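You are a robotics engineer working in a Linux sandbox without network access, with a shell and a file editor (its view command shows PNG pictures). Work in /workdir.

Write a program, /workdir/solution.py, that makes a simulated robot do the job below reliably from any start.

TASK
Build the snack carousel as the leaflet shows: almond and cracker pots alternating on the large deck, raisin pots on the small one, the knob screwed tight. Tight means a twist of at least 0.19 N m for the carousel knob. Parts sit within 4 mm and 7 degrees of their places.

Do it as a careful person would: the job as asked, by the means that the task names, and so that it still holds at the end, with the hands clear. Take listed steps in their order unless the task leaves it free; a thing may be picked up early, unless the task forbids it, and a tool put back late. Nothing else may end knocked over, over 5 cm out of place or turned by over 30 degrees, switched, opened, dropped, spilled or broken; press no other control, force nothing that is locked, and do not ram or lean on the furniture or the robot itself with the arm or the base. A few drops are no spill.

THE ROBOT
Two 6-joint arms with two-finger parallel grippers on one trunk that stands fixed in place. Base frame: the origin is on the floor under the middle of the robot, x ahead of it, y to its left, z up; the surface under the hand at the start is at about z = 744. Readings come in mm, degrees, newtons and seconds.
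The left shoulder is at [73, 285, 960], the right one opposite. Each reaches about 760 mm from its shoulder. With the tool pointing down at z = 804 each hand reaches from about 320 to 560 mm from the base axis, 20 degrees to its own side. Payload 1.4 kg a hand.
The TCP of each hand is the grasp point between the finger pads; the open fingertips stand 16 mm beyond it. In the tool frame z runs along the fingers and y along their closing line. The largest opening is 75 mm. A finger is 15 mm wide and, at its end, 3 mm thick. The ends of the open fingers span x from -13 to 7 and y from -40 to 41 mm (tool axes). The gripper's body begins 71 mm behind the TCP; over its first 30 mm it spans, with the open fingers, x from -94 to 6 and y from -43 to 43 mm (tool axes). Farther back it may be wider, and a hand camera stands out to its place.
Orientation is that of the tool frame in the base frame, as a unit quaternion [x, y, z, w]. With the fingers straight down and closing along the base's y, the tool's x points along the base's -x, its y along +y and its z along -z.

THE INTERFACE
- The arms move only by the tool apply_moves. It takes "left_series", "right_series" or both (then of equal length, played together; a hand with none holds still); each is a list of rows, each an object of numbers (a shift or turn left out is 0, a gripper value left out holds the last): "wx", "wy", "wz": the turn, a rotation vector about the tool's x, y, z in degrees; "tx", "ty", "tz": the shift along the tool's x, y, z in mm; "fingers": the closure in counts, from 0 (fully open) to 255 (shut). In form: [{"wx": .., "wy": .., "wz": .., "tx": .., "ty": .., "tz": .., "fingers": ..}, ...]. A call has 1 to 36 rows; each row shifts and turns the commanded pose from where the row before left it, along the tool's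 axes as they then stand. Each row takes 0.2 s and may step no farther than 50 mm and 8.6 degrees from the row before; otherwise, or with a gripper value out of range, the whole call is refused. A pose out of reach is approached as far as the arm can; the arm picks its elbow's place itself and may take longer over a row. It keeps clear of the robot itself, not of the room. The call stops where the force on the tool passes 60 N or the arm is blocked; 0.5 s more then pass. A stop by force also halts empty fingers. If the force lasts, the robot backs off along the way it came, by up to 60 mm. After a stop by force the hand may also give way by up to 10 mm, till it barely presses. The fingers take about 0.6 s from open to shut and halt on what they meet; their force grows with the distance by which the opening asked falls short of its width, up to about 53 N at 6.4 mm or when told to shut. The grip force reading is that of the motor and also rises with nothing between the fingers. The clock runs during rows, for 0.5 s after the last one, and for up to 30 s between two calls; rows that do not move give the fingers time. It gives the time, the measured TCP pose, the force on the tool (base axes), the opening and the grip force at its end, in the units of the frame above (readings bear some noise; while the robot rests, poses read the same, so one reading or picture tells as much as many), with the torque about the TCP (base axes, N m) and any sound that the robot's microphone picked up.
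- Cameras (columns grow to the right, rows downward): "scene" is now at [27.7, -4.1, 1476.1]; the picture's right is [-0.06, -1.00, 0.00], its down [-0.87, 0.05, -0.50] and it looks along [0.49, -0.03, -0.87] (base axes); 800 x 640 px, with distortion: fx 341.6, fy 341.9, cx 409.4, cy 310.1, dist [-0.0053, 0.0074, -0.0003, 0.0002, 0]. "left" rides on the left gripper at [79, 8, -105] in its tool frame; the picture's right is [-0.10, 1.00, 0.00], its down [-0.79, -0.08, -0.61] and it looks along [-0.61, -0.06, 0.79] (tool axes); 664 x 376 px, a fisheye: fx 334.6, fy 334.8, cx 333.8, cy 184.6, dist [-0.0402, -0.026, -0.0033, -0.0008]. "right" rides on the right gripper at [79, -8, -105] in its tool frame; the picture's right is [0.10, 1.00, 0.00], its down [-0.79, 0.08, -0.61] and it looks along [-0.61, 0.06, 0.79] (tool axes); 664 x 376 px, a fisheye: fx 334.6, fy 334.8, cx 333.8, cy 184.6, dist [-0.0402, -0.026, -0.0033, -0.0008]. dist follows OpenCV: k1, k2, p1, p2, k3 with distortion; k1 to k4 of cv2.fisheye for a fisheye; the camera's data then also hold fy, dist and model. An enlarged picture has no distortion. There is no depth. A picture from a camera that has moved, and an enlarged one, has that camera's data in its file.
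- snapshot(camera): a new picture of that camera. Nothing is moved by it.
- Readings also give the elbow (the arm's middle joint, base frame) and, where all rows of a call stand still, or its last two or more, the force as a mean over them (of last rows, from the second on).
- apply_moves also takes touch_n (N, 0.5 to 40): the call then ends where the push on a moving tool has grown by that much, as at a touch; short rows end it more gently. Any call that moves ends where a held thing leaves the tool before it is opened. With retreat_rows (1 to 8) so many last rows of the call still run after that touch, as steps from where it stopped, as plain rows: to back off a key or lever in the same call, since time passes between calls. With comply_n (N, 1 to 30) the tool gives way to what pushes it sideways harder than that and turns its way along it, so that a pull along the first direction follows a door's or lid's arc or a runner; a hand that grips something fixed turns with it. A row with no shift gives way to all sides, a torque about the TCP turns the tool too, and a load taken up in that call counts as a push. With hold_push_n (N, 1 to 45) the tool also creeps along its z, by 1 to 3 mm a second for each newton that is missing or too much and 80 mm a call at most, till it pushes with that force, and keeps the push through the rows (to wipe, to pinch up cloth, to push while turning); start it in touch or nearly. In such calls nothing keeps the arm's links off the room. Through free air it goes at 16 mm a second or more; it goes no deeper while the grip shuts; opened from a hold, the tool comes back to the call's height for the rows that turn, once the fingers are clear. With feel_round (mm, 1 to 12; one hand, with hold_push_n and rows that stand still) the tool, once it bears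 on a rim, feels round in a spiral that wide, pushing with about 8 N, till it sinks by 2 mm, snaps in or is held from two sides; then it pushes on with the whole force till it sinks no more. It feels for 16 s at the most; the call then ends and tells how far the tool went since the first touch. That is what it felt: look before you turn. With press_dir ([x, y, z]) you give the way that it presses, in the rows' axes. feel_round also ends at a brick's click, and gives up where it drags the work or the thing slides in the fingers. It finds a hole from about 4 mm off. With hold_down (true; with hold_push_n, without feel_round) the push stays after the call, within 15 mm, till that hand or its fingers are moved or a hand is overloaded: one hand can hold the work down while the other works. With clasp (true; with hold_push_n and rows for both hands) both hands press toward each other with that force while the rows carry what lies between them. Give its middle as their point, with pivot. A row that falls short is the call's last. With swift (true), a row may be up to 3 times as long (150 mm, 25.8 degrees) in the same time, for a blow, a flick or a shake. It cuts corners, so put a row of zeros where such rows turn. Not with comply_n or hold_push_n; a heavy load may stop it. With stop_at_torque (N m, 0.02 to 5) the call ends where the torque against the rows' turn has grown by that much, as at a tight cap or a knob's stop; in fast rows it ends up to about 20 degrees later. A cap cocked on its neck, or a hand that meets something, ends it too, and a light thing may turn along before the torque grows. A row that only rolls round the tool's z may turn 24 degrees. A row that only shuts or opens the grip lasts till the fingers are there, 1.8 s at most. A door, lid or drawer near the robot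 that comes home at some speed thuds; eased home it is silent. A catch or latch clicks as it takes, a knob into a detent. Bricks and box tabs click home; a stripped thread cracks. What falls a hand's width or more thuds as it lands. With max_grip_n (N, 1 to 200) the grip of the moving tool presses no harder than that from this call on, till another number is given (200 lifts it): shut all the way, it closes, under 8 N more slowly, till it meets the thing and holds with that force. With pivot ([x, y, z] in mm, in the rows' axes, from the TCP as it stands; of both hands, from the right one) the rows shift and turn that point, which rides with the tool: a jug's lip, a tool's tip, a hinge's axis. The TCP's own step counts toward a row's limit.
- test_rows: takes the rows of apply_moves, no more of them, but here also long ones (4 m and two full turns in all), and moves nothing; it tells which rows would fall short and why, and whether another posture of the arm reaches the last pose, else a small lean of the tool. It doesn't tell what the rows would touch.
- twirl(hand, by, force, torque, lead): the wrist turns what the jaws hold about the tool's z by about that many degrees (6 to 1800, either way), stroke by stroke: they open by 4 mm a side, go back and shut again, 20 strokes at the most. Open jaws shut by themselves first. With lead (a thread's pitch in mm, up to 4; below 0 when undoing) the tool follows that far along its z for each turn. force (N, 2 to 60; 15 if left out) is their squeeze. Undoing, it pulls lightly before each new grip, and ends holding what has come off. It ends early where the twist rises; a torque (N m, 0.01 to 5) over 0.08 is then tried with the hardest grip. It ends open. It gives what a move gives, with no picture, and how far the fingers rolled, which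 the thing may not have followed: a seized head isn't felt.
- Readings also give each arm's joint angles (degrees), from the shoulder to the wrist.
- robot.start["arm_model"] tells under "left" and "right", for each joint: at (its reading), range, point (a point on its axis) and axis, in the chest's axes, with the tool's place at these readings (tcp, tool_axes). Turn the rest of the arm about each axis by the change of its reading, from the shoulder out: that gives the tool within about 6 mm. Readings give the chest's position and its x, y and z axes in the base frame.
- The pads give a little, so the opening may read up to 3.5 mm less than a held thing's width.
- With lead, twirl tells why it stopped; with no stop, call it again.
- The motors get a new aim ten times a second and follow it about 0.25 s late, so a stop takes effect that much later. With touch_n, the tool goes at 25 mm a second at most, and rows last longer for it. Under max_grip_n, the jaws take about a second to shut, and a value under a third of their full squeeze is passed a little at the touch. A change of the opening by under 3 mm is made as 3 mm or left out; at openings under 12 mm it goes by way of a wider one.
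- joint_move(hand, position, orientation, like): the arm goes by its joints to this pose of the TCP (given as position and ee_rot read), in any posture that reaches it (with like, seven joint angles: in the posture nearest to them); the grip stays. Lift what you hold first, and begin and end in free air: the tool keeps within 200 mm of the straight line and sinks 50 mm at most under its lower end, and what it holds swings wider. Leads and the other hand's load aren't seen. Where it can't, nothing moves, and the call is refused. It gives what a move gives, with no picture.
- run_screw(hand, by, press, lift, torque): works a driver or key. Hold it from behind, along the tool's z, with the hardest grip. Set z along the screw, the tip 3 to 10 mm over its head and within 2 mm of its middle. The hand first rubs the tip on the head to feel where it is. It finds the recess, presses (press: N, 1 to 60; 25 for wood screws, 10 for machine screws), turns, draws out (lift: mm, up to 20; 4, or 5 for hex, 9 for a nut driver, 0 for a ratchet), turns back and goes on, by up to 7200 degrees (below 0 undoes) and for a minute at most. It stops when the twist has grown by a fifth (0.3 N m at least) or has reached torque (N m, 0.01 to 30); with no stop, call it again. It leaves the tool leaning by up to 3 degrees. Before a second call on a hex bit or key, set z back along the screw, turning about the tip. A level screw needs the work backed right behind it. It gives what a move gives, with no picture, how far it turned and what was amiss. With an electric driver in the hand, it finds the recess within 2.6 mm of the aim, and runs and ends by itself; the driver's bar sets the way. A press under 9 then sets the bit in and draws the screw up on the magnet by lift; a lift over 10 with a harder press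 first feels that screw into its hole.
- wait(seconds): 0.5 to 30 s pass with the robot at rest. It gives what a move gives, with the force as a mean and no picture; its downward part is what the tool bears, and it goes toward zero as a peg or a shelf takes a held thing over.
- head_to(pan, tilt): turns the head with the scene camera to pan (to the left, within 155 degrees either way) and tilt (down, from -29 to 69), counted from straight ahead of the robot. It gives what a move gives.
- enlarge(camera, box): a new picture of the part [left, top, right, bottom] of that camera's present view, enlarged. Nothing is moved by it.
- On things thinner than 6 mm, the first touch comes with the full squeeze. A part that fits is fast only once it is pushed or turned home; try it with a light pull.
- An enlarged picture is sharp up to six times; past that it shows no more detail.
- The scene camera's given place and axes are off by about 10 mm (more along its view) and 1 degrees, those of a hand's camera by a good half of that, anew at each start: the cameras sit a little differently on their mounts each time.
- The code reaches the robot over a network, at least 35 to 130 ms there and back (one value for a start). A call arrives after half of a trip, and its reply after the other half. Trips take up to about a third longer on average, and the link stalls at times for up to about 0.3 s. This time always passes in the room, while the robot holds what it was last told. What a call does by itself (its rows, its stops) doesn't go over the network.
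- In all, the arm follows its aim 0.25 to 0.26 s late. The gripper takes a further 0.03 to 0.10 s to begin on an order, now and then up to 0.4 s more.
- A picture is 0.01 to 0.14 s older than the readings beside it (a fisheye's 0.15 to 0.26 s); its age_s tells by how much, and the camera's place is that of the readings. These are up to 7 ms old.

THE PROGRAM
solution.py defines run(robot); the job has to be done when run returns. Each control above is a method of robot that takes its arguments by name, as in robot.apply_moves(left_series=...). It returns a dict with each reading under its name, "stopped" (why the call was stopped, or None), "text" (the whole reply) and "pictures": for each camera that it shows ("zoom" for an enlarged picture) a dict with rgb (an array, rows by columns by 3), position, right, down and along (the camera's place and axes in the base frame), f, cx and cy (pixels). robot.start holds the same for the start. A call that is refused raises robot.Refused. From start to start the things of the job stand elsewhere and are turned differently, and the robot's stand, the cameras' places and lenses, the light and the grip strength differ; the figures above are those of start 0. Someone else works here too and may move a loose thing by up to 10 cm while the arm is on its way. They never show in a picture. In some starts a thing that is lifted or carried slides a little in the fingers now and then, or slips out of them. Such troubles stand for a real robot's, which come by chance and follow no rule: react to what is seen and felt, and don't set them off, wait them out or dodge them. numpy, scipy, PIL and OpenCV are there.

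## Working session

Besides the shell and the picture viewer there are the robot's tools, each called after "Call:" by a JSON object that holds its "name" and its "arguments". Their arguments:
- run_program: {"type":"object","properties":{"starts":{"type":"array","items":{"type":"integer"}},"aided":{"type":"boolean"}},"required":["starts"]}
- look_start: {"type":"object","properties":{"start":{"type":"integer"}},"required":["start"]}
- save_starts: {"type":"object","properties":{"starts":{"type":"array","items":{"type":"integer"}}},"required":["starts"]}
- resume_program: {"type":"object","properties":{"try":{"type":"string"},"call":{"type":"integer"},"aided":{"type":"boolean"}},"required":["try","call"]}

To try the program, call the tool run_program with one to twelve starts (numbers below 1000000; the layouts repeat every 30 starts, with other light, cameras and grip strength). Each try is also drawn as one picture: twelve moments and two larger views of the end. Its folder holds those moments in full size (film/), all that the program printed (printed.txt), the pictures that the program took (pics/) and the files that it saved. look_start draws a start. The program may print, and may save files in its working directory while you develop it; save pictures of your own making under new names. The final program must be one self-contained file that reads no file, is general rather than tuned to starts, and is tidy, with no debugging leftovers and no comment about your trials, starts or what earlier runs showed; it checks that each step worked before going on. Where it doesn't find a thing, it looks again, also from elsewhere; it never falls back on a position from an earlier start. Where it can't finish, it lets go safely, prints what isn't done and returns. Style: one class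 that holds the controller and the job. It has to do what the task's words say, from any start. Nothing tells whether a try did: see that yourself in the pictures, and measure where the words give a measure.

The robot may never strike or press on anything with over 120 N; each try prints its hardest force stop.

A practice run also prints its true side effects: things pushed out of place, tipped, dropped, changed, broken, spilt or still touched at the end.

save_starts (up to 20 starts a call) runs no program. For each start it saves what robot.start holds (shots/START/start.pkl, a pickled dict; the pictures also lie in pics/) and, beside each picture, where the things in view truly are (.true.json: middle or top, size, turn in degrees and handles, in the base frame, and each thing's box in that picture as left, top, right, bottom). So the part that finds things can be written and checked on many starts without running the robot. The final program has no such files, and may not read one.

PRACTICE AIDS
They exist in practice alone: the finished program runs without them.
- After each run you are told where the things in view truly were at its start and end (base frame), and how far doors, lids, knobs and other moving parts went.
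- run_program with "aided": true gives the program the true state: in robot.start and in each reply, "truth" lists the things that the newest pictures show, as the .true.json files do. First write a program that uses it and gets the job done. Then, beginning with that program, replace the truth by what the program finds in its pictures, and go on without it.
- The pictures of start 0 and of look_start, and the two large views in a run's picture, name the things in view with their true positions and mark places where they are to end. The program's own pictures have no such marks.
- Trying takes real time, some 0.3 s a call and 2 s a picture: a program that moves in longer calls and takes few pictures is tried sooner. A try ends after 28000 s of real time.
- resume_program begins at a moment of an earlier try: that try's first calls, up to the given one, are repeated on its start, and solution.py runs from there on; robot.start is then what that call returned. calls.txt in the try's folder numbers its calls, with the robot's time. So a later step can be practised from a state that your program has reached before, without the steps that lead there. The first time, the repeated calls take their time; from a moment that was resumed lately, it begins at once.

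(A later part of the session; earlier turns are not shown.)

View /workdir/runs/036_start220/film.png

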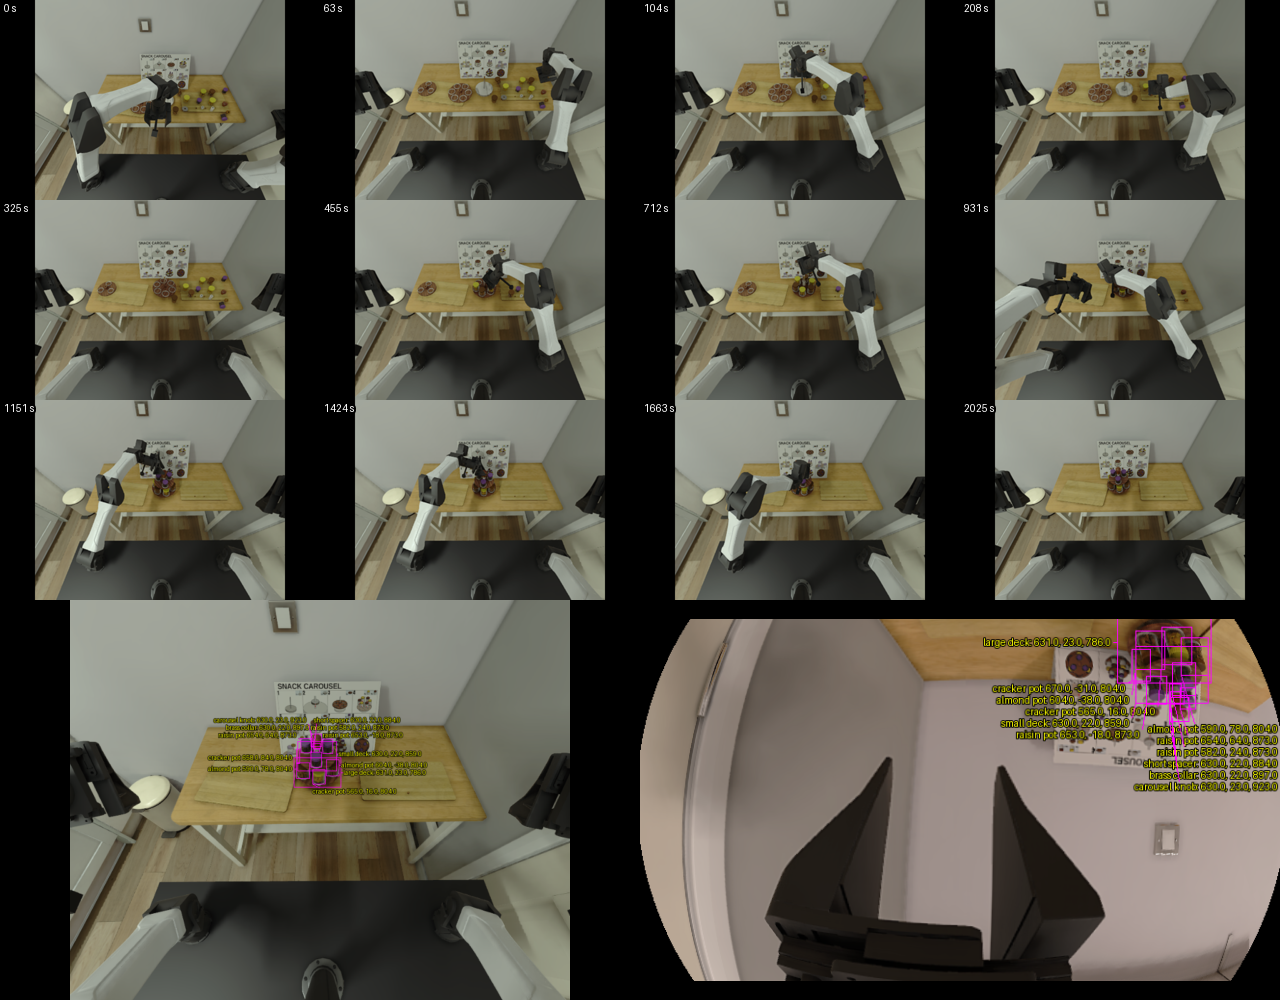

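```bash
cd /workdir && python3 - <<'E'
L=[l.split() for l in open('runs/036_start220/calls.txt')]
prev=None;out=[]
for l in L[740:]:
    t=float(l[1]); 
    if prev: out.append('%s%s%.1f'%(l[0]+':' if l[3]!='apply_moves' else '',{'apply_moves':'','wait':'w','snapshot':'S','enlarge':'E','joint_move':'JOINT'}[l[3]],t-prev)+('\n' if l[3]=='joint_move' else ''))
    prev=t
print(' '.join(out))
E
grep -n "def commands" -A48 src/a_kin.py; grep -n "def longest_stroke" -A32 src/e_plan.py
```

```text
1.9 1.2 10.3 1.3 1.4 747:w1.2 748:S0.1 4.4 750:w1.1 751:S0.1 0.9 1.9 1.3 8.2 1.5 1.5 4.2 759:w1.2 760:S0.1 0.9 1.9 1.2 8.7 1.3 1.4 4.4 1.8 1.3 9.4 1.5 1.8 773:w1.2 774:S0.1 3.3 776:w1.2 777:S0.1 0.9 1.9 1.2 1.0 0.8 0.9 0.8 0.9 0.9 0.8 0.9 0.8 0.9 0.8 1.0 0.8 0.9 0.8 0.9 0.8 1.4 799:JOINT0.8
 1.5 1.6 1.5 4.3 804:E0.2 805:E0.1 806:E0.2 10.3 808:w1.2 809:S0.1 2.0 811:w1.1 812:S0.1 4.4 814:w1.2 815:S0.1 0.9 1.9 1.3 6.4 1.3 1.8 3.3 823:w1.1 824:S0.2 0.9 1.8 1.3 0.8 0.9 0.8 0.9 0.8 0.9 0.9 0.8 0.8 0.9 0.8 0.9 0.8 0.8 1.0 1.4 844:JOINT0.9
 1.4 1.7 1.2 4.4 849:E0.1 850:E0.2 851:E0.1 9.7 853:w1.2 854:S0.1 2.0 856:w1.1 857:S0.2 4.3 859:w1.1 860:S0.2 0.9 1.9 1.3 4.8 865:JOINT0.9
 1.2 0.9 0.8 0.9 0.8 0.9 0.8 0.9 0.8 1.3 1.4 1.9 878:w1.1 879:S0.2 0.9 1.8 1.3 0.8 0.9 0.8 0.8 0.9 0.8 0.9 0.8 0.9 0.8 0.9 0.8 0.9 0.8 0.9 0.8 0.8 2.3 1.5 2.1 903:w1.1 904:S0.1 0.9 2.0 1.2 0.9 0.8 0.9 0.8 0.9 0.9 0.8 0.8 0.9 0.8 0.9 0.8 0.9 0.9 0.8 0.9 0.8 1.4 926:JOINT0.9
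 1.4 1.7 1.6 4.4 931:E0.1 932:E0.2 933:E0.1 10.3 935:w1.2 936:S0.1 2.3 938:w1.2 939:S0.1 4.1 941:w1.2 942:S0.1 1.9 1.3 11.5 1.2 1.5 3.3 949:w1.1 950:S0.1 0.9 1.9 1.3 0.8 0.8 0.9 0.9 0.8 0.9 0.8 0.9 0.8 0.9 0.8 0.9 0.8 0.9 0.8 0.9 0.8 1.4 972:JOINT0.9
 1.5 1.6 1.5 4.3 977:E0.2 978:E0.1 979:E0.1 10.3 981:w1.1 982:S0.1 2.4 984:w1.1 985:S0.2 4.3 987:w1.2 988:S0.1 1.0 1.8 1.2 11.5 1.3 1.4 3.3 996:w1.1 997:S0.2 0.9 1.9 1.2 0.9 0.8 0.9 0.8 0.9 0.8 0.9 0.9 0.9 0.8 0.9 0.9 0.9 0.9 0.8 0.9 0.8 2.3 1.4 2.1 1021:w1.1 1022:S0.2 0.9 1.9 1.2 0.9 0.8 0.9 0.8 1.0 0.9 0.8 0.9 0.9 0.9 0.8 0.9 0.9 0.8 0.9 0.8 1.4 1043:JOINT0.8
 1.5 1.6 1.5 4.3 1048:E0.2 1049:E0.1 1050:E0.2 10.5 1052:w1.2 1053:S0.1 2.5 1055:w1.2 1056:S0.2 4.4 1058:w1.1 1059:S0.1 1.0 1.8 1.3 11.5 1.2 1.5 4.3 1067:w1.1 1068:S0.2 0.9 1.8 1.3 10.8 1.2 1.5 4.3 0.8 1.9 1.2 9.9 1.3 1.4 1082:w1.2 1083:S0.1 4.3 1085:w1.1 1086:S0.2 0.9 1.8 1.3 6.7 1.3 1.5 3.2 1094:w1.2 1095:S0.1 0.9 1.9 1.2 0.9 0.8 0.9 0.8 0.9 0.8 0.9 0.8 0.9 0.8 0.9 0.8 0.9 0.9 2.1 1.4 1.9 1116:w1.1 1117:S0.2 0.9 1.9 1.2 0.9 0.8 0.9 0.9 0.8 0.8 0.9 1.1 0.8 0.9 0.8 0.9 0.8 0.8 0.9 2.1 1.4 1138:w1.2 1139:S0.1 2.0 1141:JOINT0.9
 4.3 1143:E0.1 1144:E0.2 1145:E0.1
309:    def commands(self, tools, press=0):
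310-        """The poses to ask for so that the tool truly goes through these, pressing down with so many newtons,
311-        and the angles to expect at the end."""
312-        path, limits = self.nearest_joints(np.array(tools)), (self.kinematics.limits + [0.5, -0.5]).T
313-        aim, asked, rate = self.angles, [], 0.3 if press or self.load < 0 else 0.09
314-        for joints in path[:, None]:
315-            self.load += np.clip((self.heft * self.held.mass if self.held else 0) - press / 9.81 - self.load, -rate, rate)
316-            last, aim = aim, (joints - self.deviation(joints, self.errors, self.slack))[0]
317-            self.lead = np.clip(self.lead + 4 * (aim - last), -self.FRICTION, self.FRICTION)
318-            asked.append(aim + self.lead + self.bias - self.give(joints, self.load))
319-        return self.kinematics.chain(np.clip(asked, *limits))[0], aim
320-
321-
145:def longest_stroke(arm, room, knob, grips):
146-    """The grip that turns the knob farthest in one stroke, placed where the stroke begins, and its degrees."""
147-    tools = tools_around(knob, grips)
148-    balls = hand_balls(arm, opening_for(knob, 10)) + [0, 0, 0, 4]
149-    free = strain(arm, room, balls, shifted(tools, 3 * UP), shifted(tools, -8 * UP)).reshape(len(grips), -1) < 3
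150-    runs = np.cumprod([np.roll(free, i, 1) for i in range(21)], 0).sum(0)
151-    i, j = np.unravel_index(np.argmax(runs - 8 * grips[:, 2, 2, None] * (runs > 6)), runs.shape)
152-    return frame(spin(UP, AROUND[j])) @ grips[i], (runs[i, j] - 1) * AROUND[1]
153-
154-
155-class Planner:
156-    """Finds the cheapest way to get a part to a seat, or else out of the way, with stops to grip it anew."""
157-
158-    REGRIP = 5
159-
160-    def __init__(self, arms, room, stops, seat=None, entry=0):
161-        self.room, self.stops, self.seat = room, stops, seat
162-        self.grips, self.grip_costs = grips_for(seat or stops[0])
163-        # For each arm and grip: where to carry the part, and the cost from there on.
164-        self.targets = {arm: np.full(len(self.grips), seat) for arm in arms}
165-        self.onward = {arm: setting_costs(arm, room, seat, self.grips, entry)[0].min(1) if seat
166-                       else np.full(len(self.grips), np.inf) for arm in arms}
167-
168-    @cached_property
169-    def stop_costs(self):
170-        return [{arm: taking_costs(arm, self.room, stop, self.grips).min(1) for arm in self.onward} for stop in self.stops]
171-
172-    def allow_another_stop(self):
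173-        leaving = [min(np.min(costs[arm] + self.grip_costs + onward) for arm, onward in self.onward.items())
174-                   if self.seat else 0 for costs in self.stop_costs]
175-        for stop, costs, cost in zip(self.stops, self.stop_costs, leaving):
176-            for arm, onward in self.onward.items():
177-                total = costs[arm] + cost + self.REGRIP * (1 + (stop.tilt > 45))
```

View /workdir/m.png

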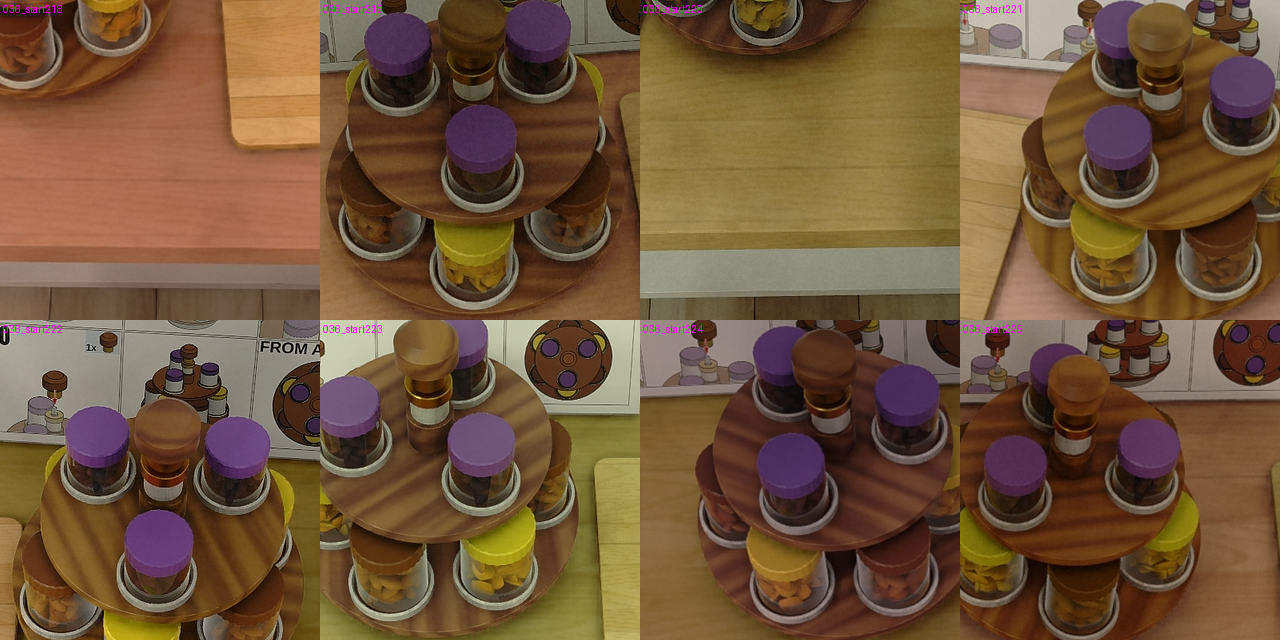

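```bash
cd /workdir && sed -n 1,153p src/e_plan.py
```

```text
# ---------------------------------------------------------------- planning

FAR = 30.0  # A clearance beyond this many mm is of no interest.
AROUND = np.arange(0, 360, 7.5)
# Where a part may be held: height on its axis, the tool's z at that point, and a cost.
POT_HOLDS = [(53, 2, 0), (54, 8, 0.5), (42, 4, 0.4), (42, 10, 0.9), (30, 8, 1), (14, 8, 1.5)]
HOLDS = {
    "almond pot": POT_HOLDS,
    "cracker pot": POT_HOLDS,
    "raisin pot": [(39, 2, 0), (40, 8, 0.5), (30, 4, 0.4), (30, 10, 0.9), (20, 8, 1), (10, 8, 1.5)],
    "bearing": [(6, 8, 0), (6, 10.5, 0), (6, 12.5, 0.6), (8.3, 12.5, 1.2)],
    "collar": [(4.7, 9, 0), (4.7, 11.8, 0), (4.7, 13.3, 0.6), (7.3, 13.3, 1.2)],
    "short spacer": [(9, 7.5, 0), (9, 10, 0.3), (9, 12.5, 1)],
    "long spacer": [(27, 4, 0), (29, 8, 0.3), (31, 11, 1), (20, 8, 0.7)],
    "knob": [(27, 3, 0), (27, 8, 0.4), (27, 11, 1)],
    "large deck": [(26, 3, 0), (28, 8, 0.7)],
    "small deck": [(24, 4, 0), (25, 8, 0.7)],
}


class Room:
    """What an arm has to keep clear of: parts, furniture and the balls that fill the other arm."""

    # The robot's trunk, mast and shoulders: middles and half sizes.
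    BODY = [((66, 0, 800), (106, 460, 97)), ((-20, 0, 1200), (50, 55, 350)), *(((72, y, 950), (63, 60, 65)) for y in (-285, 285))]

    def __init__(self, parts, furniture, boxes=(), balls=None):
        self.parts, self.balls, self.boxes = parts, balls, [*furniture.boxes, *boxes]
        self.floors, self.pegs = [furniture.table, furniture.board], furniture.pegs

    def clearance(self, arm, joints, balls):
        """For each set of joint angles, the gap between the nearest thing and the arm with these balls on its tool."""
        body = [(arm.base @ frame(pos=middle), half) for middle, half in self.BODY]
        gaps = [self.gaps(body, *arm_balls(arm, some, balls)) for some in np.array_split(joints, 1 + len(joints) // 200)]
        from_barred = 2 * (cdist(joints, arm.barred).min(1, initial=99) - 12)
        return np.min([np.concatenate(gaps), from_barred, arm.kinematics.outreach(joints) - 20], 0)

    def gaps(self, body, middles, radii):
        """For each set of balls, the gap to the nearest thing. Fingertips may come close to table and board."""
        points, sizes = middles.reshape(-1, 3), np.tile(radii, len(middles))
        gaps, low = np.full(len(points), FAR), points[:, 2] - sizes < TABLE + FAR
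        ground = np.min([box_distance(floor, points[low]) for floor in self.floors], 0) - sizes[low]
        gaps[low] = np.min([ground + 4 * np.clip(ground * 5, -1, 1) * (sizes[low] < 3),
                            *(box_distance(peg, points[low]) - sizes[low] for peg in self.pegs)], 0)
        for boxes, near in (self.boxes, slice(None)), (body, np.flatnonzero(points[:, 0] - sizes < 240)):
            for box in boxes:
                gaps[near] = np.minimum(gaps[near], box_distance(box, points[near]) - sizes[near])
        if self.balls:
            gaps = np.minimum(gaps, (cdist(points, self.balls[0]) - self.balls[1] - 45).min(1) - sizes)
        lengths = np.sum(points ** 2, 1)
        for part in self.parts:
            reach = np.hypot(part.radius, part.height / 2) + sizes + FAR
            near = np.flatnonzero(lengths - 2 * points @ part.middle + part.middle @ part.middle < reach ** 2)
            gaps[near] = np.minimum(gaps[near], part.distance(points[near]) - sizes[near])
        return (gaps - np.clip(sizes / 4 - 1, 0, 3)).reshape(middles.shape[:2]).min(1)


def box_distance(box, points):
    outside = np.abs(carry(inverse(box[0]), points)) - box[1]
    return norm(np.maximum(outside, 0)) + np.minimum(outside.max(-1), 0)


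def load_balls(held):
    """Balls along the rims and flanks of a held part. A deck sags and sways: it gets larger ones, also across its plate."""
    points = np.vstack(list(held.rims()))
    if held.kind in DECKS:
        points = np.vstack([points, (points[::3] + held.core) / 2])
    return np.pad(points, ((0, 0), (0, 1)), constant_values=15 if held.kind in DECKS else 3)


def grip_on(part, lean, height, depth):
    """The tool's pose in the part's frame."""
    rot = spin([0, 1, 0], 180 + lean)
    return frame(rot, height * part.scale * UP - rot @ [depth / 4 - 3, 0, depth])


def grips_for(part):
    """Grips that lean off the part's axis by any angle, and their costs."""
    choices = list(itertools.product(range(-175, 181, 5), HOLDS[part.kind]))
    return (np.array([grip_on(part, lean, *hold[:2]) for lean, hold in choices]),
            np.array([hold[2] + min(abs(lean), 60) / 40 for lean, hold in choices]))


def tools_around(part, grips):
    """Tool poses for each grip at each angle round the part's axis."""
    return (part.pose @ frame(spin(UP, AROUND)) @ grips[:, None]).reshape(-1, 4, 4)


def way_out(tools):
    """The direction along which open fingers come to a part and leave it: between upward and their own length."""
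    closing = tools[..., :3, 1]
    return unit(2 * (UP - closing[..., 2:] * closing) - tools[..., :3, 2])


def strain(arm, room, balls, *stages):
    """The cost of having the tool at each of these poses in every stage; infinite where it cannot be there."""
    cost, alive = np.zeros((2, len(stages[0]))), np.arange(len(stages[0]))
    for tools in stages:
        joints, leeway = arm.solve(tools[alive])
        fit = leeway > 0
        fit[fit] = room.clearance(arm, joints[fit], balls[::-9]) > 0
        alive, joints, leeway = alive[fit], joints[fit], leeway[fit]
        clearance = room.clearance(arm, joints, balls)
        cost[:, alive] = np.maximum(cost[:, alive], [3 / (leeway + 1.5), 8 / (np.maximum(clearance, 0) + 0.7)])
        alive = alive[clearance > 0]
    total = np.full(len(stages[0]), np.inf)
    total[alive] = cost[:, alive].sum(0)
    return total


def opening_for(part, gap):
    return min(part.girth + 2 * gap, 75.0)


def taking_costs(arm, room, part, grips):
    tools = tools_around(part, grips)
    stages = [shifted(tools, distance * way_out(tools)) for distance in (0, 10, 22, 40)]
    return strain(arm, room, hand_balls(arm, opening_for(part, 6)), *stages).reshape(len(grips), -1)


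def setting_costs(arm, room, goal, grips, entry):
    """Costs of lowering a part by `entry` mm to its goal, and how far above the goal the hand has to let go."""
    tools, balls = tools_around(goal, grips), hand_balls(arm, opening_for(goal, 5))
    cost = strain(arm, room, balls, shifted(tools, (entry + 20) * UP), shifted(tools, entry * UP))
    best, short = np.full(len(tools), np.inf), np.zeros(len(tools))
    for height in np.linspace(entry, 0, 2 + int(entry / 8))[1:]:
        alive = np.isfinite(cost)
        cost[alive] = np.maximum(cost[alive], strain(arm, room, balls, shifted(tools[alive], height * UP)))
        if height < max(1, entry - 40):
            better = cost + height / 12 < best
            best[better], short[better] = cost[better] + height / 12, height
    return best.reshape(len(grips), -1), short.reshape(len(grips), -1)


def placing(arm, room, goal, entry):
    """The cost of lowering the held part to a goal, its best turn about its axis, and how far short it is let go.
    A grip that has come out a little deep is put up with."""
    for lift in 0, 2, 4:
        (costs,), (short,) = setting_costs(arm, room, goal.at(shifted(goal.pose, lift * UP)), inverse(arm.held.pose)[None], entry)
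        if np.isfinite(costs.min()):
            break
    return costs.min() + 3 * lift, AROUND[costs.argmin()], short[costs.argmin()]


def longest_stroke(arm, room, knob, grips):
    """The grip that turns the knob farthest in one stroke, placed where the stroke begins, and its degrees."""
    tools = tools_around(knob, grips)
    balls = hand_balls(arm, opening_for(knob, 10)) + [0, 0, 0, 4]
    free = strain(arm, room, balls, shifted(tools, 3 * UP), shifted(tools, -8 * UP)).reshape(len(grips), -1) < 3
    runs = np.cumprod([np.roll(free, i, 1) for i in range(21)], 0).sum(0)
    i, j = np.unravel_index(np.argmax(runs - 8 * grips[:, 2, 2, None] * (runs > 6)), runs.shape)
    return frame(spin(UP, AROUND[j])) @ grips[i], (runs[i, j] - 1) * AROUND[1]
```

```bash
cd /workdir && sed -n 1,135p src/b_shapes.py; sed -n 195,308p src/a_kin.py
```

```text
# ------------------------------------------------------------------- parts
# Every part is a set of drums (x, y, bottom, top, radius below, radius above, bore), in mm at scale 1.

POTS = ("almond pot", "cracker pot", "raisin pot")
DECKS = ("large deck", "small deck")
WASHERS = ("bearing", "long spacer", "short spacer", "collar")


def ring_of(count, distance, drum):
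    angles = 2 * np.pi * np.arange(count) / count
    return [(distance * np.cos(a), distance * np.sin(a), *drum) for a in angles]


LARGE_POT = [(0, 0, 48, 60, 24, 24, 0), (0, 0, 0, 48, 23.2, 23.2, 0)]
DRUMS = {kind: np.array(drums, float) for kind, drums in {
    "almond pot": LARGE_POT,
    "cracker pot": LARGE_POT,
    "raisin pot": [(0, 0, 34.2, 46, 20, 20, 0), (0, 0, 0, 34.2, 19, 19, 0)],
    "bearing": [(0, 0, 8.4, 12, 23.9, 23.9, 5.3), (0, 0, 0, 3.6, 23.9, 23.9, 5.3), (0, 0, 3.9, 8.1, 22.5, 22.5, 5.3)],
    "long spacer": [(0, 0, 0, 40, 12, 12, 5.3)],
    "short spacer": [(0, 0, 0, 18, 12, 12, 5.3)],
    "collar": [(0, 0, 0, 9.4, 14.3, 14.3, 5.35)],
    "knob": [(0, 0, 19.5, 34, 19, 19, 0), (0, 0, 34, 40, 19, 13, 0), (0, 0, 14, 19.5, 12.5, 19, 0),
             (0, 0, 0, 14, 11, 11, 4.3)],
    "large deck": [(0, 0, 0, 7.4, 101, 101, 5.35), (0, 0, 7.9, 38, 15, 15, 5.35),
                   *ring_of(6, 70, (7.8, 13.8, 28.55, 28.55, 25.45))],
    "small deck": [(0, 0, 0, 7.4, 78, 78, 5.35), (0, 0, 7.9, 34, 15, 15, 5.35),
                   *ring_of(3, 50, (7.8, 13.8, 24.55, 24.55, 21.45))],
    "foot": [(0, 0, 0, 20, 75, 75, 0), (0, 0, 20, 172, 5, 5, 0), (0, 0, 172, 186, 3.8, 3.8, 0)],
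}.items()}
MASSES = {"large deck": 0.27, "small deck": 0.16, "almond pot": 0.07, "cracker pot": 0.07, "raisin pot": 0.04,
          "bearing": 0.08, "knob": 0.04}
TOP, BOTTOM, BORE_TOP, BORE_BOTTOM, FLANK = range(5)


class Part:
    """A part at a pose; its origin is the middle of its underside, its z the axis."""

    def __init__(self, kind, pose, scale):
        self.kind, self.pose, self.scale = kind, pose, scale

    @classmethod
    def around(cls, kind, middle, axis, scale):
        part = cls(kind, frame(aligning(UP, axis), middle), scale)
        return part.at(shifted(part.pose, -part.axis * part.height / 2))

    def at(self, pose):
        return Part(self.kind, pose, self.scale)

    def adjust(self, change):
        self.pose = nudge(self.middle, change) @ self.pose

    @property
    def mass(self):
        return MASSES.get(self.kind, 0.01) * self.scale ** 3

    @property
    def drums(self):
        return DRUMS[self.kind] * self.scale

    @property
    def height(self):
        return self.drums[:, 3].max()

    @property
    def radius(self):
        return self.drums[0, 4]

    @property
    def girth(self):
        """Its width where it is gripped."""
        return 2 * self.drums[int(self.kind in DECKS), 4]

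    @property
    def axis(self):
        return self.pose[:3, 2]

    @property
    def middle(self):
        return self.on_axis(self.height / 2)

    @property
    def core(self):
        """The middle of its first drum."""
        return self.on_axis(self.drums[0, 2:4].mean())

    @property
    def top(self):
        return self.on_axis(self.height)

    @property
    def tilt(self):
        return angle_between(self.axis, UP)

    @property
    def lowest(self):
        """Height of the lowest point."""
        drums, upright = self.drums, self.axis[2]
        return self.pose[2, 3] + (drums[:, 2:4] * upright - drums[:, 4:6] * np.sqrt(max(0, 1 - upright ** 2))).min()

    @property
    def flipped(self):
        return self.at(self.pose @ turn_about(self.height / 2 * UP, spin([1, 0, 0], 180)))

    def on_axis(self, height):
        return self.pose[:3, 3] + height * self.axis

    def rims(self):
        """For each of the main drums, points round its rims and its flank."""
        for x, y, z0, z1, radius, _, _ in self.drums[:2 if self.kind in DECKS else 4]:
            angles = np.linspace(0, 2 * np.pi, int(6 + radius / 2.5), endpoint=False)
            heights = np.linspace(z0, z1, 2 + int((z1 - z0) / 25))
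            yield carry(self.pose, [(x + radius * np.cos(a), y + radius * np.sin(a), z) for z in heights for a in angles])

    def distance(self, points):
        """Signed distance of points from the part's surface."""
        local = carry(inverse(self.pose), points)[..., None, :]
        drums = self.drums
        radial = norm(local[..., :2] - drums[:, :2]) - drums[:, 4:6].mean(1)
        axial = np.maximum(drums[:, 2] - local[..., 2], local[..., 2] - drums[:, 3])
        outside = np.hypot(np.maximum(radial, 0), np.maximum(axial, 0))
        return (outside + np.minimum(np.maximum(radial, axial), 0)).min(-1)

    def hides(self, points, eye, margin=-0.08):
        """Which points (in the part's own frame, as is the eye) lie behind it."""
        x, y, z0, z1, r0, r1, bore = self.drums.T
        way = eye - points
        rise = np.where(np.abs(way[:, 2:]) < 1e-6, 1e-6, way[:, 2:])
        ends = np.stack([(z0 - margin - points[:, 2:]) / rise, (z1 + margin - points[:, 2:]) / rise])
        first, last = np.maximum(ends.min(0), 0), np.minimum(ends.max(0), 1)
        px, py, dx, dy = points[:, :1] - x, points[:, 1:2] - y, way[:, :1], way[:, 1:2]
        nearest = np.clip(-(px * dx + py * dy) / (dx * dx + dy * dy + 1e-9), first, last)
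        t = np.stack([first, last, nearest])
        radial = np.hypot(px + t * dx, py + t * dy)
        wall = r0 + (r1 - r0) * (points[:, 2:] + t * rise - z0) / (z1 - z0) + margin
    SPREAD = np.r_[[15] * 3, [0.7] * 3, [1] * 3, [2.5] * 3, 0.1, 0.15, 0.4, 0.5, 0.06, [0.7] * 3, [0.2] * 3]
    WANDER = np.r_[np.zeros(6), [0.04] * 3, [0.08] * 3, np.zeros(11)]
    FRICTION = np.array([0.14, 0.3, 0.1, 0.07, 0.12, 0.17])  # Degrees by which each joint stops short.
    GIVE = np.array([0.716, 0.716, 5.73, 5.73])  # Degrees by which the four middle joints yield to 1 N m of a load.
    BIAS_LIMITS = np.array([0.5, 0.8, 0.8, 3, 1.5, 1.5])

    def __init__(self, side, start):
        self.side = side
        self.kinematics = Kinematics(side, start["arm_model"][side], np.array(start["chest position"]))
        self.errors = self.TYPICAL.copy()
        self.angles = self.held = self.source = None
        self.slack = self.lead = self.bias = self.load = self.heft = self.drift = 0.0
        self.barred = np.zeros((0, 6))  # Joint angles at which the robot has halted the arm before its own body.
        self.read(start)
        self.command = self.reading
        self.mount = inverse(self.reading) @ View(start["pictures"][side]).pose

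    def read(self, reply):
        self.reading = frame(Rotation.from_quat(reply[self.side + "_ee_rot"]).as_matrix(), reply[self.side + "_position"])
        self.width = reply[self.side + "_width"]
        self.torque = np.array(reply[self.side + "_wrist_torque"])
        self.force = np.array(reply[self.side + "_ft_force"])
        angles = np.delete(reply[self.side + "_joint angles"], 2)
        # The angles come rounded; the tool's pose gives the finer digits.
        poses = self.kinematics.chain(angles + 0.1 * np.eye(7, 6, -1))[0]
        weights = np.array([1, 1, 1, 0.6, 0.6, 0.6])
        slopes = difference(poses[1:], poses[0]) / 0.1 * weights
        angles += np.linalg.solve(slopes @ slopes.T + 3 * np.eye(6), slopes @ (difference(self.reading, poses[0]) * weights))
        if self.angles is not None:
            self.slack = np.clip(self.slack + (angles[0] - self.angles[0]) / 0.11, -1, 1)
        self.angles = angles

    def adjust(self, change):
        self.errors = self.errors + change

    def deviation(self, joints, errors, slack):
        """How far the true joint angles lie from the read ones."""
        sag = errors[..., 12:16] * self.kinematics.torques(joints, self.load)
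        return errors[..., 6:12] + np.column_stack([errors[..., 16] * slack + 0 * sag[:, 0], sag, 0 * sag[:, 0]])

    def cameras(self, angles, slack, errors):
        """True poses of the hand's camera at these readings, for many values of the model."""
        joints = angles + errors[:, 6:12]
        tools = self.kinematics.chain(angles + self.deviation(joints, errors, slack))[0]
        bases = shifted(turn_about(self.kinematics.base, rotation(errors[:, 3:6])), errors[:, :3])
        return bases @ tools @ frame(rotation(errors[:, 20:]) @ self.mount[:3, :3], self.mount[:3, 3] + errors[:, 17:20])

    def camera(self, view):
        """The true pose of the camera for a view, and its slopes by the model's values."""
        poses = self.cameras(view.angles, view.slack, self.errors + 0.01 * np.eye(24, 23, -1))
        return poses[0], difference(poses[1:], poses[0]).T / 0.01

    @property
    def base(self):
        return nudge(self.kinematics.base, self.errors[:6])

    @property
    def lens(self):
        """The camera's true pose in the tool frame."""
        return nudge(self.mount[:3, 3], self.errors[17:]) @ self.mount

    @property
    def joints(self):
        return self.angles + self.deviation(self.angles[None] + self.errors[6:12], self.errors, self.slack)[0]

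    @property
    def tool(self):
        return self.chain(self.joints[None])[0][0]

    @property
    def carried(self):
        """The held part as it is in the room."""
        return self.held.at(self.tool @ self.held.pose)

    def spans(self, part):
        """Whether the fingers stand as far apart as this part is wide."""
        return abs(self.width + 1 - part.girth) < 4

    def chain(self, joints):
        poses, places = self.kinematics.chain(joints)
        return self.base @ poses, carry(self.base, places)

    def solve(self, poses):
        """True joint angles for true tool poses, and the room left to the nearest limit (degrees)."""
        joints, fold = self.kinematics.solve(inverse(self.base) @ poses)
        low, high = self.kinematics.limits.T
        offsets = self.errors[6:12]
        room = np.minimum(joints - low - np.maximum(offsets, 0), high + np.minimum(offsets, 0) - joints).min(1)
        return joints, np.minimum(room - 2, (fold - 22) / 2)

    def give(self, joints, load):
        """The degrees by which the joints yield to a load (kg)."""
        return np.pad(self.GIVE * (self.kinematics.torques(joints, load) - self.kinematics.torques(joints, 0))[0], 1)

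    def learn(self, expected):
        """Puts what a move through free air has missed by down to the held part's weight, and half of the rest to the joints."""
        miss = self.angles - expected
        if self.held:
            give = self.give(self.angles[None], self.held.mass)
            extra = np.clip(give @ miss / (give @ give + 1.7), 0.3 - self.heft, 2.3 - self.heft)
            self.heft, miss = self.heft + extra, miss - extra * give
        self.bias = np.clip(self.bias - miss / 2, -self.BIAS_LIMITS, self.BIAS_LIMITS)

    def nearest_joints(self, tools):
        """True joint angles for these poses. Where a joint meets its limit, the tool keeps its place and leans a little."""
        limits = (self.kinematics.limits + [1.5, -1.5]).T + self.errors[6:12]
        leaning = frame(self.chain(np.clip(self.solve(tools)[0], *limits))[0][:, :3, :3], tools[:, :3, 3])
        joints = np.clip(self.solve(leaning)[0], *limits)
        reached = self.chain(joints)[0]
        misses = difference(np.linalg.solve(tools, reached), np.eye(4))
        if norm(misses[:, :3]).max() > 20 or norm(misses[:, 3:]).max() > 15:
            raise Trouble("that is out of the arm's reach")
        return joints
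```

```bash
cd /workdir && sed -n 150,211p src/b_shapes.py; grep -n "class Scene" src/g_room.py; sed -n '/^class Scene/,$p' src/g_room.py
```

```text
                a = 2 * np.pi * np.arange(count) / count
                out = np.stack([np.cos(a), np.sin(a), 0 * a], 1)
                wall_seen = np.cos(a - bearing) > grazing
                points.append([x, y, z] + r * out)
                tangents.append(out[:, [1, 0, 2]] * [-1, 1, 0])
                tags.append(np.stack([0 * a + index, 0 * a + edge, (wall_seen != (edge >= BORE_TOP)) == face_seen], 1))
            if abs(grazing) < 0.97:
                count = max(2, int((z1 - z0) * np.hypot(*unit(eye)[:2]) / spacing))
                for a in bearing + np.arccos(grazing) * np.array([-1, 1]):
                    out = np.array([np.cos(a), np.sin(a), 0])
                    along = (r1 - r0) * out + (z1 - z0) * UP
                    points.append([x, y, z0] + r0 * out + ((np.arange(count) + 0.5) / count)[:, None] * along)
                    tangents.append(np.tile(unit(along), (count, 1)))
                    tags.append(np.tile([index, FLANK, 0], (count, 1)))
        points, tangents, tags = np.vstack(points), np.vstack(tangents), np.vstack(tags).astype(int)
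        seen = ~self.hides(points, eye)
        return points[seen], tangents[seen], tags[seen]


# -------------------------------------------------------------------- hand
# In the tool frame, with y counted outward from a finger's inner face.

FINGER_OUTLINE = np.array([(-47.6, 2.1, -32.2), (-17.1, 0, 1.35), (-4.2, -0.07, 15.38), (5.93, 0, 15.5),
                           (6.57, 2.6, 15.92), (6.45, 7.06, -8.6), (6.8, 7.6, -12.32), (6.8, 21.76, -46.22)])
# Rows of balls that fill a finger: z, radius, first x, last x, count.
FINGER_ROWS = [(14.5, 1.5, -3.5, 4.5, 3), (9, 2, -8, 4, 3), (2, 2.6, -14, 3.5, 4), (-7, 3.6, -21, 2.5, 4),
               (-18, 5.3, -31, 0.7, 4), (-31, 8, -41, -2, 4), (-46, 11, -56, -5, 4), (-67, 12.5, -78, -6, 5)]
FINGER_BALLS = np.array([(x, r, z, r) for z, r, first, last, count in FINGER_ROWS
                         for x in np.linspace(first, last, count)])
BODY_BALLS = np.array([*((x, y, -82, 11) for x in (-83, -63, -44, -24, -5) for y in (-32, -16, 0, 16, 32)),
                       (-44, 0, -118, 36), (-78, 0, -105, 18), *((x, 0, -120, 7) for x in range(0, 71, 12)),
                       (88, 0, -119, 17)], float)
# Balls along the links: where they lie, counted in links from the shoulder to the wrist's motor, and their radii.
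LINK_SHARES = np.maximum(1 - np.abs(np.r_[0.7, 1:2:7j, 2.5, 3, 3.6, 4][:, None] - np.arange(5)), 0)
LINK_RADII = np.array([45, 60, 55, 50, 45, 42, 42, 47, 44, 42, 38, 41])


def hand_balls(arm, opening):
    """Balls (x, y, z, radius) that fill the hand and its camera."""
    finger = FINGER_BALLS + [0, opening / 2, 0, 0]
    body = BODY_BALLS.copy()
    body[:, 1] += arm.mount[1, 3] * np.clip(body[:, 0] / arm.mount[0, 3], 0, 1)
    return np.vstack([finger, finger * [1, -1, 1, 1], body])


def arm_balls(arm, joints, balls):
    """Middles and radii of balls that fill the arm, led by the given ones that ride on the tool."""
    poses, places = arm.chain(joints)
    return np.concatenate([carry(poses, balls[:, :3]), LINK_SHARES @ places], 1), np.r_[balls[:, 3], LINK_RADII]


def finger_edges(opening):
    """Points along both fingers' outlines, as the hand's camera sees them, and their tangents."""
    points, tangents = [], []
    for a, b in zip(FINGER_OUTLINE, FINGER_OUTLINE[1:]):
        count = max(2, int(norm(b - a) / 3))
        points += [a + (b - a) * (i + 0.5) / count + [0, opening / 2, 0] for i in range(count)]
        tangents += [unit(b - a)] * count
    points, tangents = np.array(points), np.array(tangents)
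    return np.vstack([points, points * [1, -1, 1]]), np.vstack([tangents, tangents * [-1, 1, -1]])


75:class Scene:
class Scene:
    """What is known of the table: the parts, the furniture, and the filter that ties them to arms and cameras."""

    def __init__(self, view):
        self.head = view.carrier = Head(view.pose)
        finder = Finder([view], [], lambda points: np.abs(points[..., 1]) < 300)
        self.stack, self.pots = list(finder.find(models_of("foot", np.arange(0.86, 1.18, 0.02), [TABLE]), 1, 0.55, 0.45)), []
        if not self.stack:
            raise Trouble("the foot is not in sight")
        self.foot, self.last_seen = self.stack[0], {}
        self.estimate, self.furniture = Estimate(self.foot.scale), Furniture(view, self.foot)
        finder.chance = self.furniture.chance
        self.loose = [deck for kind in DECKS for deck in finder.find(models_of(kind, [self.scale], self.levels[1:]), 1, 0.65, 0.5)]
        self.restart([], [view])
        for kind in POTS[::-1]:
            for pot in finder.find(models_of(kind, [self.scale], self.levels, True), 3, 0.88, 0.88):
                sight = pot.top - view.eye
                pot.pose = shifted(pot.pose, sight * (self.furniture.level(pot.middle) - pot.lowest) / sight[2])
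                self.loose.append(pot)
                self.estimate.enter(pot, [40, 40, 3, 4, 4, 0])
        self.observe(view)

    @property
    def scale(self):
        return self.estimate.scale

    @property
    def levels(self):
        return TABLE + np.array([0, BOARD * self.scale])

    @property
    def carousel(self):
        return [*self.stack, *self.pots]

    @property
    def decks(self):
        return [part for part in self.stack if part.kind in DECKS]

    @property
    def parts(self):
        return [*self.stack, *self.pots, *self.loose]

    def enter(self, part, shift):
        """Takes a loose part into the filter; one that stands flat on table or board is held to that."""
        spread, plumb = np.array([shift, shift, 3, 4, 4, 4], float), np.copysign(UP, part.axis)
        if angle_between(part.axis, plumb) < 5:
            part.pose = turn_about(part.on_axis(part.drums[0, 3]), aligning(part.axis, plumb)) @ part.pose
            spread[3:] = 0, 0, 5 * (part.kind in DECKS)
            on_its_board = part.kind in DECKS and part.kind not in self.last_seen
            miss = min(self.levels[int(on_its_board):] - part.lowest, key=abs)
            if abs(miss) < 3.5 or on_its_board:
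                part.pose, spread[2] = shifted(part.pose, miss * UP), 0.1
        self.estimate.enter(part, spread)

    def drop(self, *parts):
        for part in dict.fromkeys(parts):
            next(group for group in (self.loose, self.pots, self.stack) if part in group).remove(part)
            self.estimate.forget(part)
            self.last_seen[part.kind] = part.middle

    def restart(self, arms, views):
        """Goes through the views afresh, beginning from what is now believed."""
        self.estimate.enter(self.estimate, [4])
        self.estimate.enter(self.head, Head.SPREAD)
        for arm in arms:
            self.estimate.enter(arm, Arm.SPREAD)
        for part in self.parts:
            self.enter(part, 40)
        return [self.observe(view, reaches=(5, 3, 2, 2)) for view in views]

    def observe(self, view, carried=(), **options):
        """Corrects the filter by a view, and tells whether it fitted. If it fits well only with the arm farther off
        than was thought, that is believed."""
        estimate = self.estimate
        for wander, least in (1, 0.64), (8, 0.64), (1, 0.45):
            covariance = estimate.covariance.copy()
            if view.carrier is not self.head:
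                estimate.loosen(view.carrier, wander * Arm.WANDER)
            if estimate.observe(view, self.parts, [*self.parts, *carried], least=least, **options):
                return True
            estimate.covariance = covariance
        return False

    def fit(self, views, parts, carried=()):
        """The share of these parts' outlines that lies on edges in the views."""
        return support([Edges.of(view, part, 3, [*self.parts, *carried]) for view in views for part in parts])

    def missing(self):
        return {kind: lack for kind, count in COUNTS.items() if (lack := count - sum(part.kind == kind for part in self.parts))}

    def lost(self, views, parts, bar=0.25, share_in_view=0.7):
        """Those of these parts that the views should show but do not."""
        found = {part: [Edges.of(view, part, 3, self.parts) for view in views] for part in parts}
        return [part for part in parts if support(found[part]) < bar
                and any(edges.share_in_view > share_in_view and edges.trust.sum() > 15 for edges in found[part])]

    def turn(self, deck, degrees):
        """Takes a deck and its pots to be turned by so much."""
        motion = turn_about(deck.middle, spin(UP, degrees))
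        for part in self.riders(deck):
            part.pose = motion @ part.pose

    def find_turn(self, views, deck, carried=()):
        """Finds anew how a deck is turned, if it and its pots do not fit the views. Tells whether it had turned."""

        def merit(degrees):
            self.turn(deck, degrees)
            fit = self.fit(views, self.riders(deck), carried)
            self.turn(deck, -degrees)
            return fit - abs(degrees) / 2000 - 0.03 * (degrees != 0)

        if degrees := 0 if merit(0) > 0.7 else max(range(-180, 180, 2), key=merit):
            print('   turned by', degrees, merit(0), merit(degrees))  #D
            self.turn(deck, degrees)
            self.estimate.loosen_together(self.riders(deck), 0, 1.5)
        return degrees != 0

    def follow_carousel(self, view):
        """Finds the carousel anew in a view from overhead, if it is not as it was."""
        for shift in 4, 15, 50, 50:
            if shift > 4 and self.fit([view], self.carousel) > 0.62:
                return
            self.estimate.loosen_together(self.carousel, shift, 0)
            if self.estimate.observe(view, self.stack, self.parts, (5, 3, 2, 2), search=True, least=0.3):
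                for deck in self.decks[::-1]:
                    self.find_turn([view], deck)
                self.estimate.loosen_together(self.carousel, 1.5, 0)
                self.estimate.observe(view, self.carousel, self.parts)

    def perches(self):
        """The radius and the heights of each floor of the carousel that a stray part may lie on."""
        return [(deck.radius, deck.pose[2, 3] + deck.drums[2, 2:4]) for deck in self.decks] or [
            (self.foot.radius, TABLE + self.foot.drums[:1, 3])]

    def lost_by_the_post(self, kind):
        return kind in self.missing() and kind in self.last_seen and norm((self.last_seen[kind] - self.foot.top)[:2]) < 170

    def search_post(self, finder):
        """Looks whether the part that belongs on the post next, and was lost by it, has ended up at its seat."""
        kind = self.next_kind
        if self.lost_by_the_post(kind):
            seat = self.next_seat(kind)
            moves = frame(spin(UP, AROUND[:16])) if kind in DECKS else frame(pos=-UP * np.arange(9 if kind == "knob" else 1)[:, None])
            fits = [fit_part(seat.at(seat.pose @ move), finder.views, [1, 1, 1, 1, 1, 5], (3, 2), self.parts) for move in moves]
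            ratings = [finder.rate(part, finder.views)[0] for part in fits]
            print('  on post', kind, max(ratings))  #D
            if max(ratings) > 0.72:
                self.stack.append(part := fits[np.argmax(ratings)])
                self.estimate.enter(part, [0.5, 0.5, 0.5, 0.5, 0.5, 2 * (kind in DECKS)])
                finder.known.append(part)

    def align(self, view):
        """Moves a view that fits the known parts poorly onto their edges, if that makes it fit well."""
        pose, moved = view.pose, np.zeros(6)
        if 0 < self.fit([view], self.parts) < 0.72:
            for reach in 10, 6, 4, 2:
                found = [Edges.of(view, part, reach, self.parts) for part in self.parts]
                step = step_onto(found, view.eye, moved, [1, 1, 1, 0.4, 0.4, 0.4])
                view.pose, moved = inverse(nudge(view.eye, step)) @ view.pose, moved + step
            if self.fit([view], self.parts) < 0.78:
                view.pose = pose

    def search_floors(self, finder, kind, least, spare_seeds):
        """Looks for parts of one kind on the table, and on the carousel if one was lost by it. Gives their ratings."""
        floors, ratings, post = [(self.furniture.chance, self.furniture.level, [], self.levels)], {}, self.foot.top
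        if self.lost_by_the_post(kind):
            floors += [(lambda points, reach=radius + 25: norm((points - post)[..., :2]) < reach, None, self.stack, levels)
                       for radius, levels in self.perches()]
        for finder.chance, finder.level, finder.bases, levels in floors:
            if kind in self.missing():
                found = finder.find(models_of(kind, [self.scale], levels), self.missing()[kind], SURE, least, spare_seeds)
                self.loose += found
                ratings |= found
        return ratings

    def search(self, views):
        """Looks for the missing parts in these views, of which the first is from overhead. Gives the doubtful finds."""
        for view in views:
            view.pose = view.carrier.camera(view)[0]
            match_white(view, views[0])
        finder, ratings = Finder(views, self.parts, None), {}
        self.search_post(finder)
        for least, spare_seeds in (SURE, 9), (0.72, 9), (0.54, 26):
            for view in views[1:] if self.missing() else ():
                self.align(view)
            for kind in self.missing():
                ratings |= self.search_floors(finder, kind, least, spare_seeds)
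        for part in ratings:
            self.enter(part, 2)
        return [part for part, rating in ratings.items() if rating < SURE]

    def stops(self, kind):
        """Poses, upright and otherwise, in which a part can be set down at a few free and handy spots."""
        model, furniture = Part(kind, np.eye(4), self.scale), self.furniture
        reach = max(model.radius, model.height / 2)
        points = level_grid(TABLE + 15, 10).reshape(-1, 3)
        x, y, _ = carry(inverse(furniture.pose), points).T
        flat = np.abs(box_distance((furniture.board[0], furniture.board[1] + 500 * UP), points)) > reach + 8
        gaps = np.min([*(part.distance(points) for part in self.loose), *(box_distance(box, points) - 30 for box in furniture.boxes),
                       *(2 * box_distance(peg, points) - reach for peg in furniture.pegs),
                       2 * (norm(points - self.foot.pose[:3, 3]) - self.sweep) - reach], 0) - reach
        side = y > 200 if kind in DECKS else y < 60
        merit = np.where(flat & side & (gaps > 15) & (x > furniture.front + reach + 18), np.minimum(gaps, 50), -np.inf)
        stops = []
        for handy in ([440, 300],) if kind in DECKS else ([440, -270], [340, -200], [350, 0]):
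            best = np.argmax(merit - norm(points[:, :2] - handy) / 4)
            if np.isfinite(merit[best]):
                upended = [spin([0, 1, 0], 180)] * (kind not in WASHERS) + list(spin(UP, AROUND[::6]) @ spin([0, 1, 0], 90))
                for rot in np.eye(3), *(upended if model.height > model.radius and not stops else ()):
                    stop = Part.around(kind, points[best], rot[:, 2], self.scale)
                    stops.append(stop.at(shifted(stop.pose, (furniture.level(points[best]) - stop.lowest) * UP)))
                merit[norm(points - points[best]) < 50] = -np.inf
        return stops

    @property
    def sweep(self):
        """How far from the post the table has to be clear for the large deck."""
        return DRUMS["large deck"][0, 4] * self.scale + 14

    def in_the_sweep(self):
        return [part for part in self.loose if part.kind not in DECKS
                and norm((np.vstack(list(part.rims())) - self.foot.top)[:, :2]).min() < self.sweep]

    @property
    def next_kind(self):
        """What the leaflet has next; None once all parts are on."""
        return [*ORDER, None][len(self.carousel) - 1]

    def next_seat(self, kind):
        """Where the next part on the post belongs; for the knob, where its thread begins."""
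        foot, below = self.foot, self.stack[-1]
        top = foot.top - LEAD_IN * UP if kind == "knob" else foot.on_axis(foot.drums[0, 3]) if below is foot else below.top
        return Part(kind, frame(pos=[*foot.pose[:2, 3], top[2]]), self.scale)

    @property
    def knob_gap(self):
        """How far the knob on the stud is above the post's shoulder."""
        return self.stack[-1].pose[2, 3] - self.foot.on_axis(self.foot.drums[1, 3])[2]

    def riders(self, deck):
        """A deck and the pots on it."""
        return [deck, *(pot for pot in self.pots if (pot.kind == "raisin pot") == (deck.kind == "small deck"))]

    def free_rings(self, deck):
        return [ring for ring in range(len(deck.drums) - 2)
                if all(norm(pot.middle - self.ring_seat(deck, ring).middle) > 25 for pot in self.pots)]

    def ring_seat(self, deck, ring):
        """Where the pot in one of a deck's rings belongs."""
        x, y, z = deck.drums[2 + ring, :3]
        return Part(POTS[2 if deck.kind == "small deck" else ring % 2], frame(pos=carry(deck.pose, [x, y, z])), self.scale)
```

```bash
cd /workdir && cat tk.py | head -40; cat ed.py; sed -n 42,100p src/a_kin.py; for r in runs/033_*; do echo $r $(tail -1 $r/calls.txt) $(grep "strokes" $r/printed.txt); done
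```

```text
from off import *
import sys
x=state(sys.argv[1],int(sys.argv[2])); S=x.scene; knob=S.stack[-1]; print(knob.pose[:3,3],S.scale)
room=Room([p for p in S.parts if p is not knob],S.furniture)
for arm in x.arms:
  for hold in HOLDS['knob'][:2]:
    out=[]
    for lean in range(-95,-25,5):
        g=grip_on(knob,lean,*hold[:2])[None]; d=longest_stroke(arm,room,knob,g)[1]
        lee=arm.solve(tools_around(knob,g))[1]
        out.append('%d:%d(%d,%d)'%(lean,d,(lee>0).sum()*7.5,(lee>-1).sum()*7.5))
    print(arm.side,hold,*out)
def edit(f,*pairs):
    s=open('/workdir/src/'+f).read()
    for a,b in zip(pairs[::2],pairs[1::2]):
        if isinstance(a,tuple): i=s.index(a[0]); j=s.index(a[1],i) if a[1] else len(s); s=s[:i]+b+s[j:]
        else: assert s.count(a)>=1,(f,a); s=s.replace(a,b)
    open('/workdir/src/'+f,'w').write(s)

def carry(pose, points):
    """Points taken through a pose, or through each of many poses."""
    return np.asarray(points) @ np.swapaxes(pose[..., :3, :3], -1, -2) + (
        pose[:3, 3] if pose.ndim == 2 else pose[..., None, :3, 3])


def rotation(turn):
    """Rotation matrices from rotation vectors in degrees."""
    return Rotation.from_rotvec(np.radians(turn).reshape(-1, 3)).as_matrix().reshape(np.shape(turn) + (3,))


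def spin(axis, degrees):
    return rotation(unit(axis) * np.asarray(degrees, float)[..., None])


def turn_of(rot):
    """Rotation vector in degrees."""
    return np.degrees(Rotation.from_matrix(rot).as_rotvec())


def turn_about(point, rot):
    return frame(rot, point - rot @ point)


def shifted(pose, by):
    return frame(pose[..., :3, :3], pose[..., :3, 3] + by)


def nudge(about, values):
    """The motion that turns about a point by a rotation vector (degrees) and then shifts."""
    return shifted(turn_about(about, rotation(values[3:6])), values[:3])


def difference(pose, other):
    """Shift and turn that lead from the other pose to this one."""
    return np.concatenate([pose[..., :3, 3] - other[:3, 3], turn_of(pose[..., :3, :3] @ other[:3, :3].T)], -1)


def angle_between(a, b):
    return np.degrees(np.arccos(np.clip(np.sum(unit(a) * unit(b), -1), -1, 1)))


def aligning(a, b):
    """The shortest rotation that takes direction a to direction b."""
    axis = np.cross(unit(a), unit(b))
    if norm(axis) < 1e-9:
        return np.eye(3) if np.dot(a, b) > 0 else spin(across(a)[0], 180)
    return spin(axis, angle_between(a, b))


def across(axis):
    """Two unit vectors square to the axis and to each other."""
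    first = unit(np.cross([0, 1.0, 0] if abs(axis[1]) < 0.9 else [0, 0, 1.0], axis))
    return first, np.cross(axis, first)


def blend(a, b, share):
    turn = Rotation.from_matrix(a[:3, :3].T @ b[:3, :3]).as_rotvec()
runs/033_start142 929 1710.8 s enlarge strokes left 135.0 45.00000000000001
runs/033_start155 910 1849.6 s enlarge strokes right 142.5 40.00000000000001
runs/033_start160 818 1569.1 s enlarge strokes left 112.5 70.00000000000001
runs/033_start163 812 1589.9 s enlarge strokes left 135.0 60.00000000000001
runs/033_start164 846 1718.8 s enlarge strokes left 150.0 29.999999999999993
runs/033_start199 799 1576.0 s enlarge strokes right 142.5 45.00000000000001
runs/033_start201 797 1665.9 s enlarge strokes right 150.0 29.999999999999993
runs/033_start70 842 1517.3 s enlarge strokes right 112.5 70.00000000000001
```

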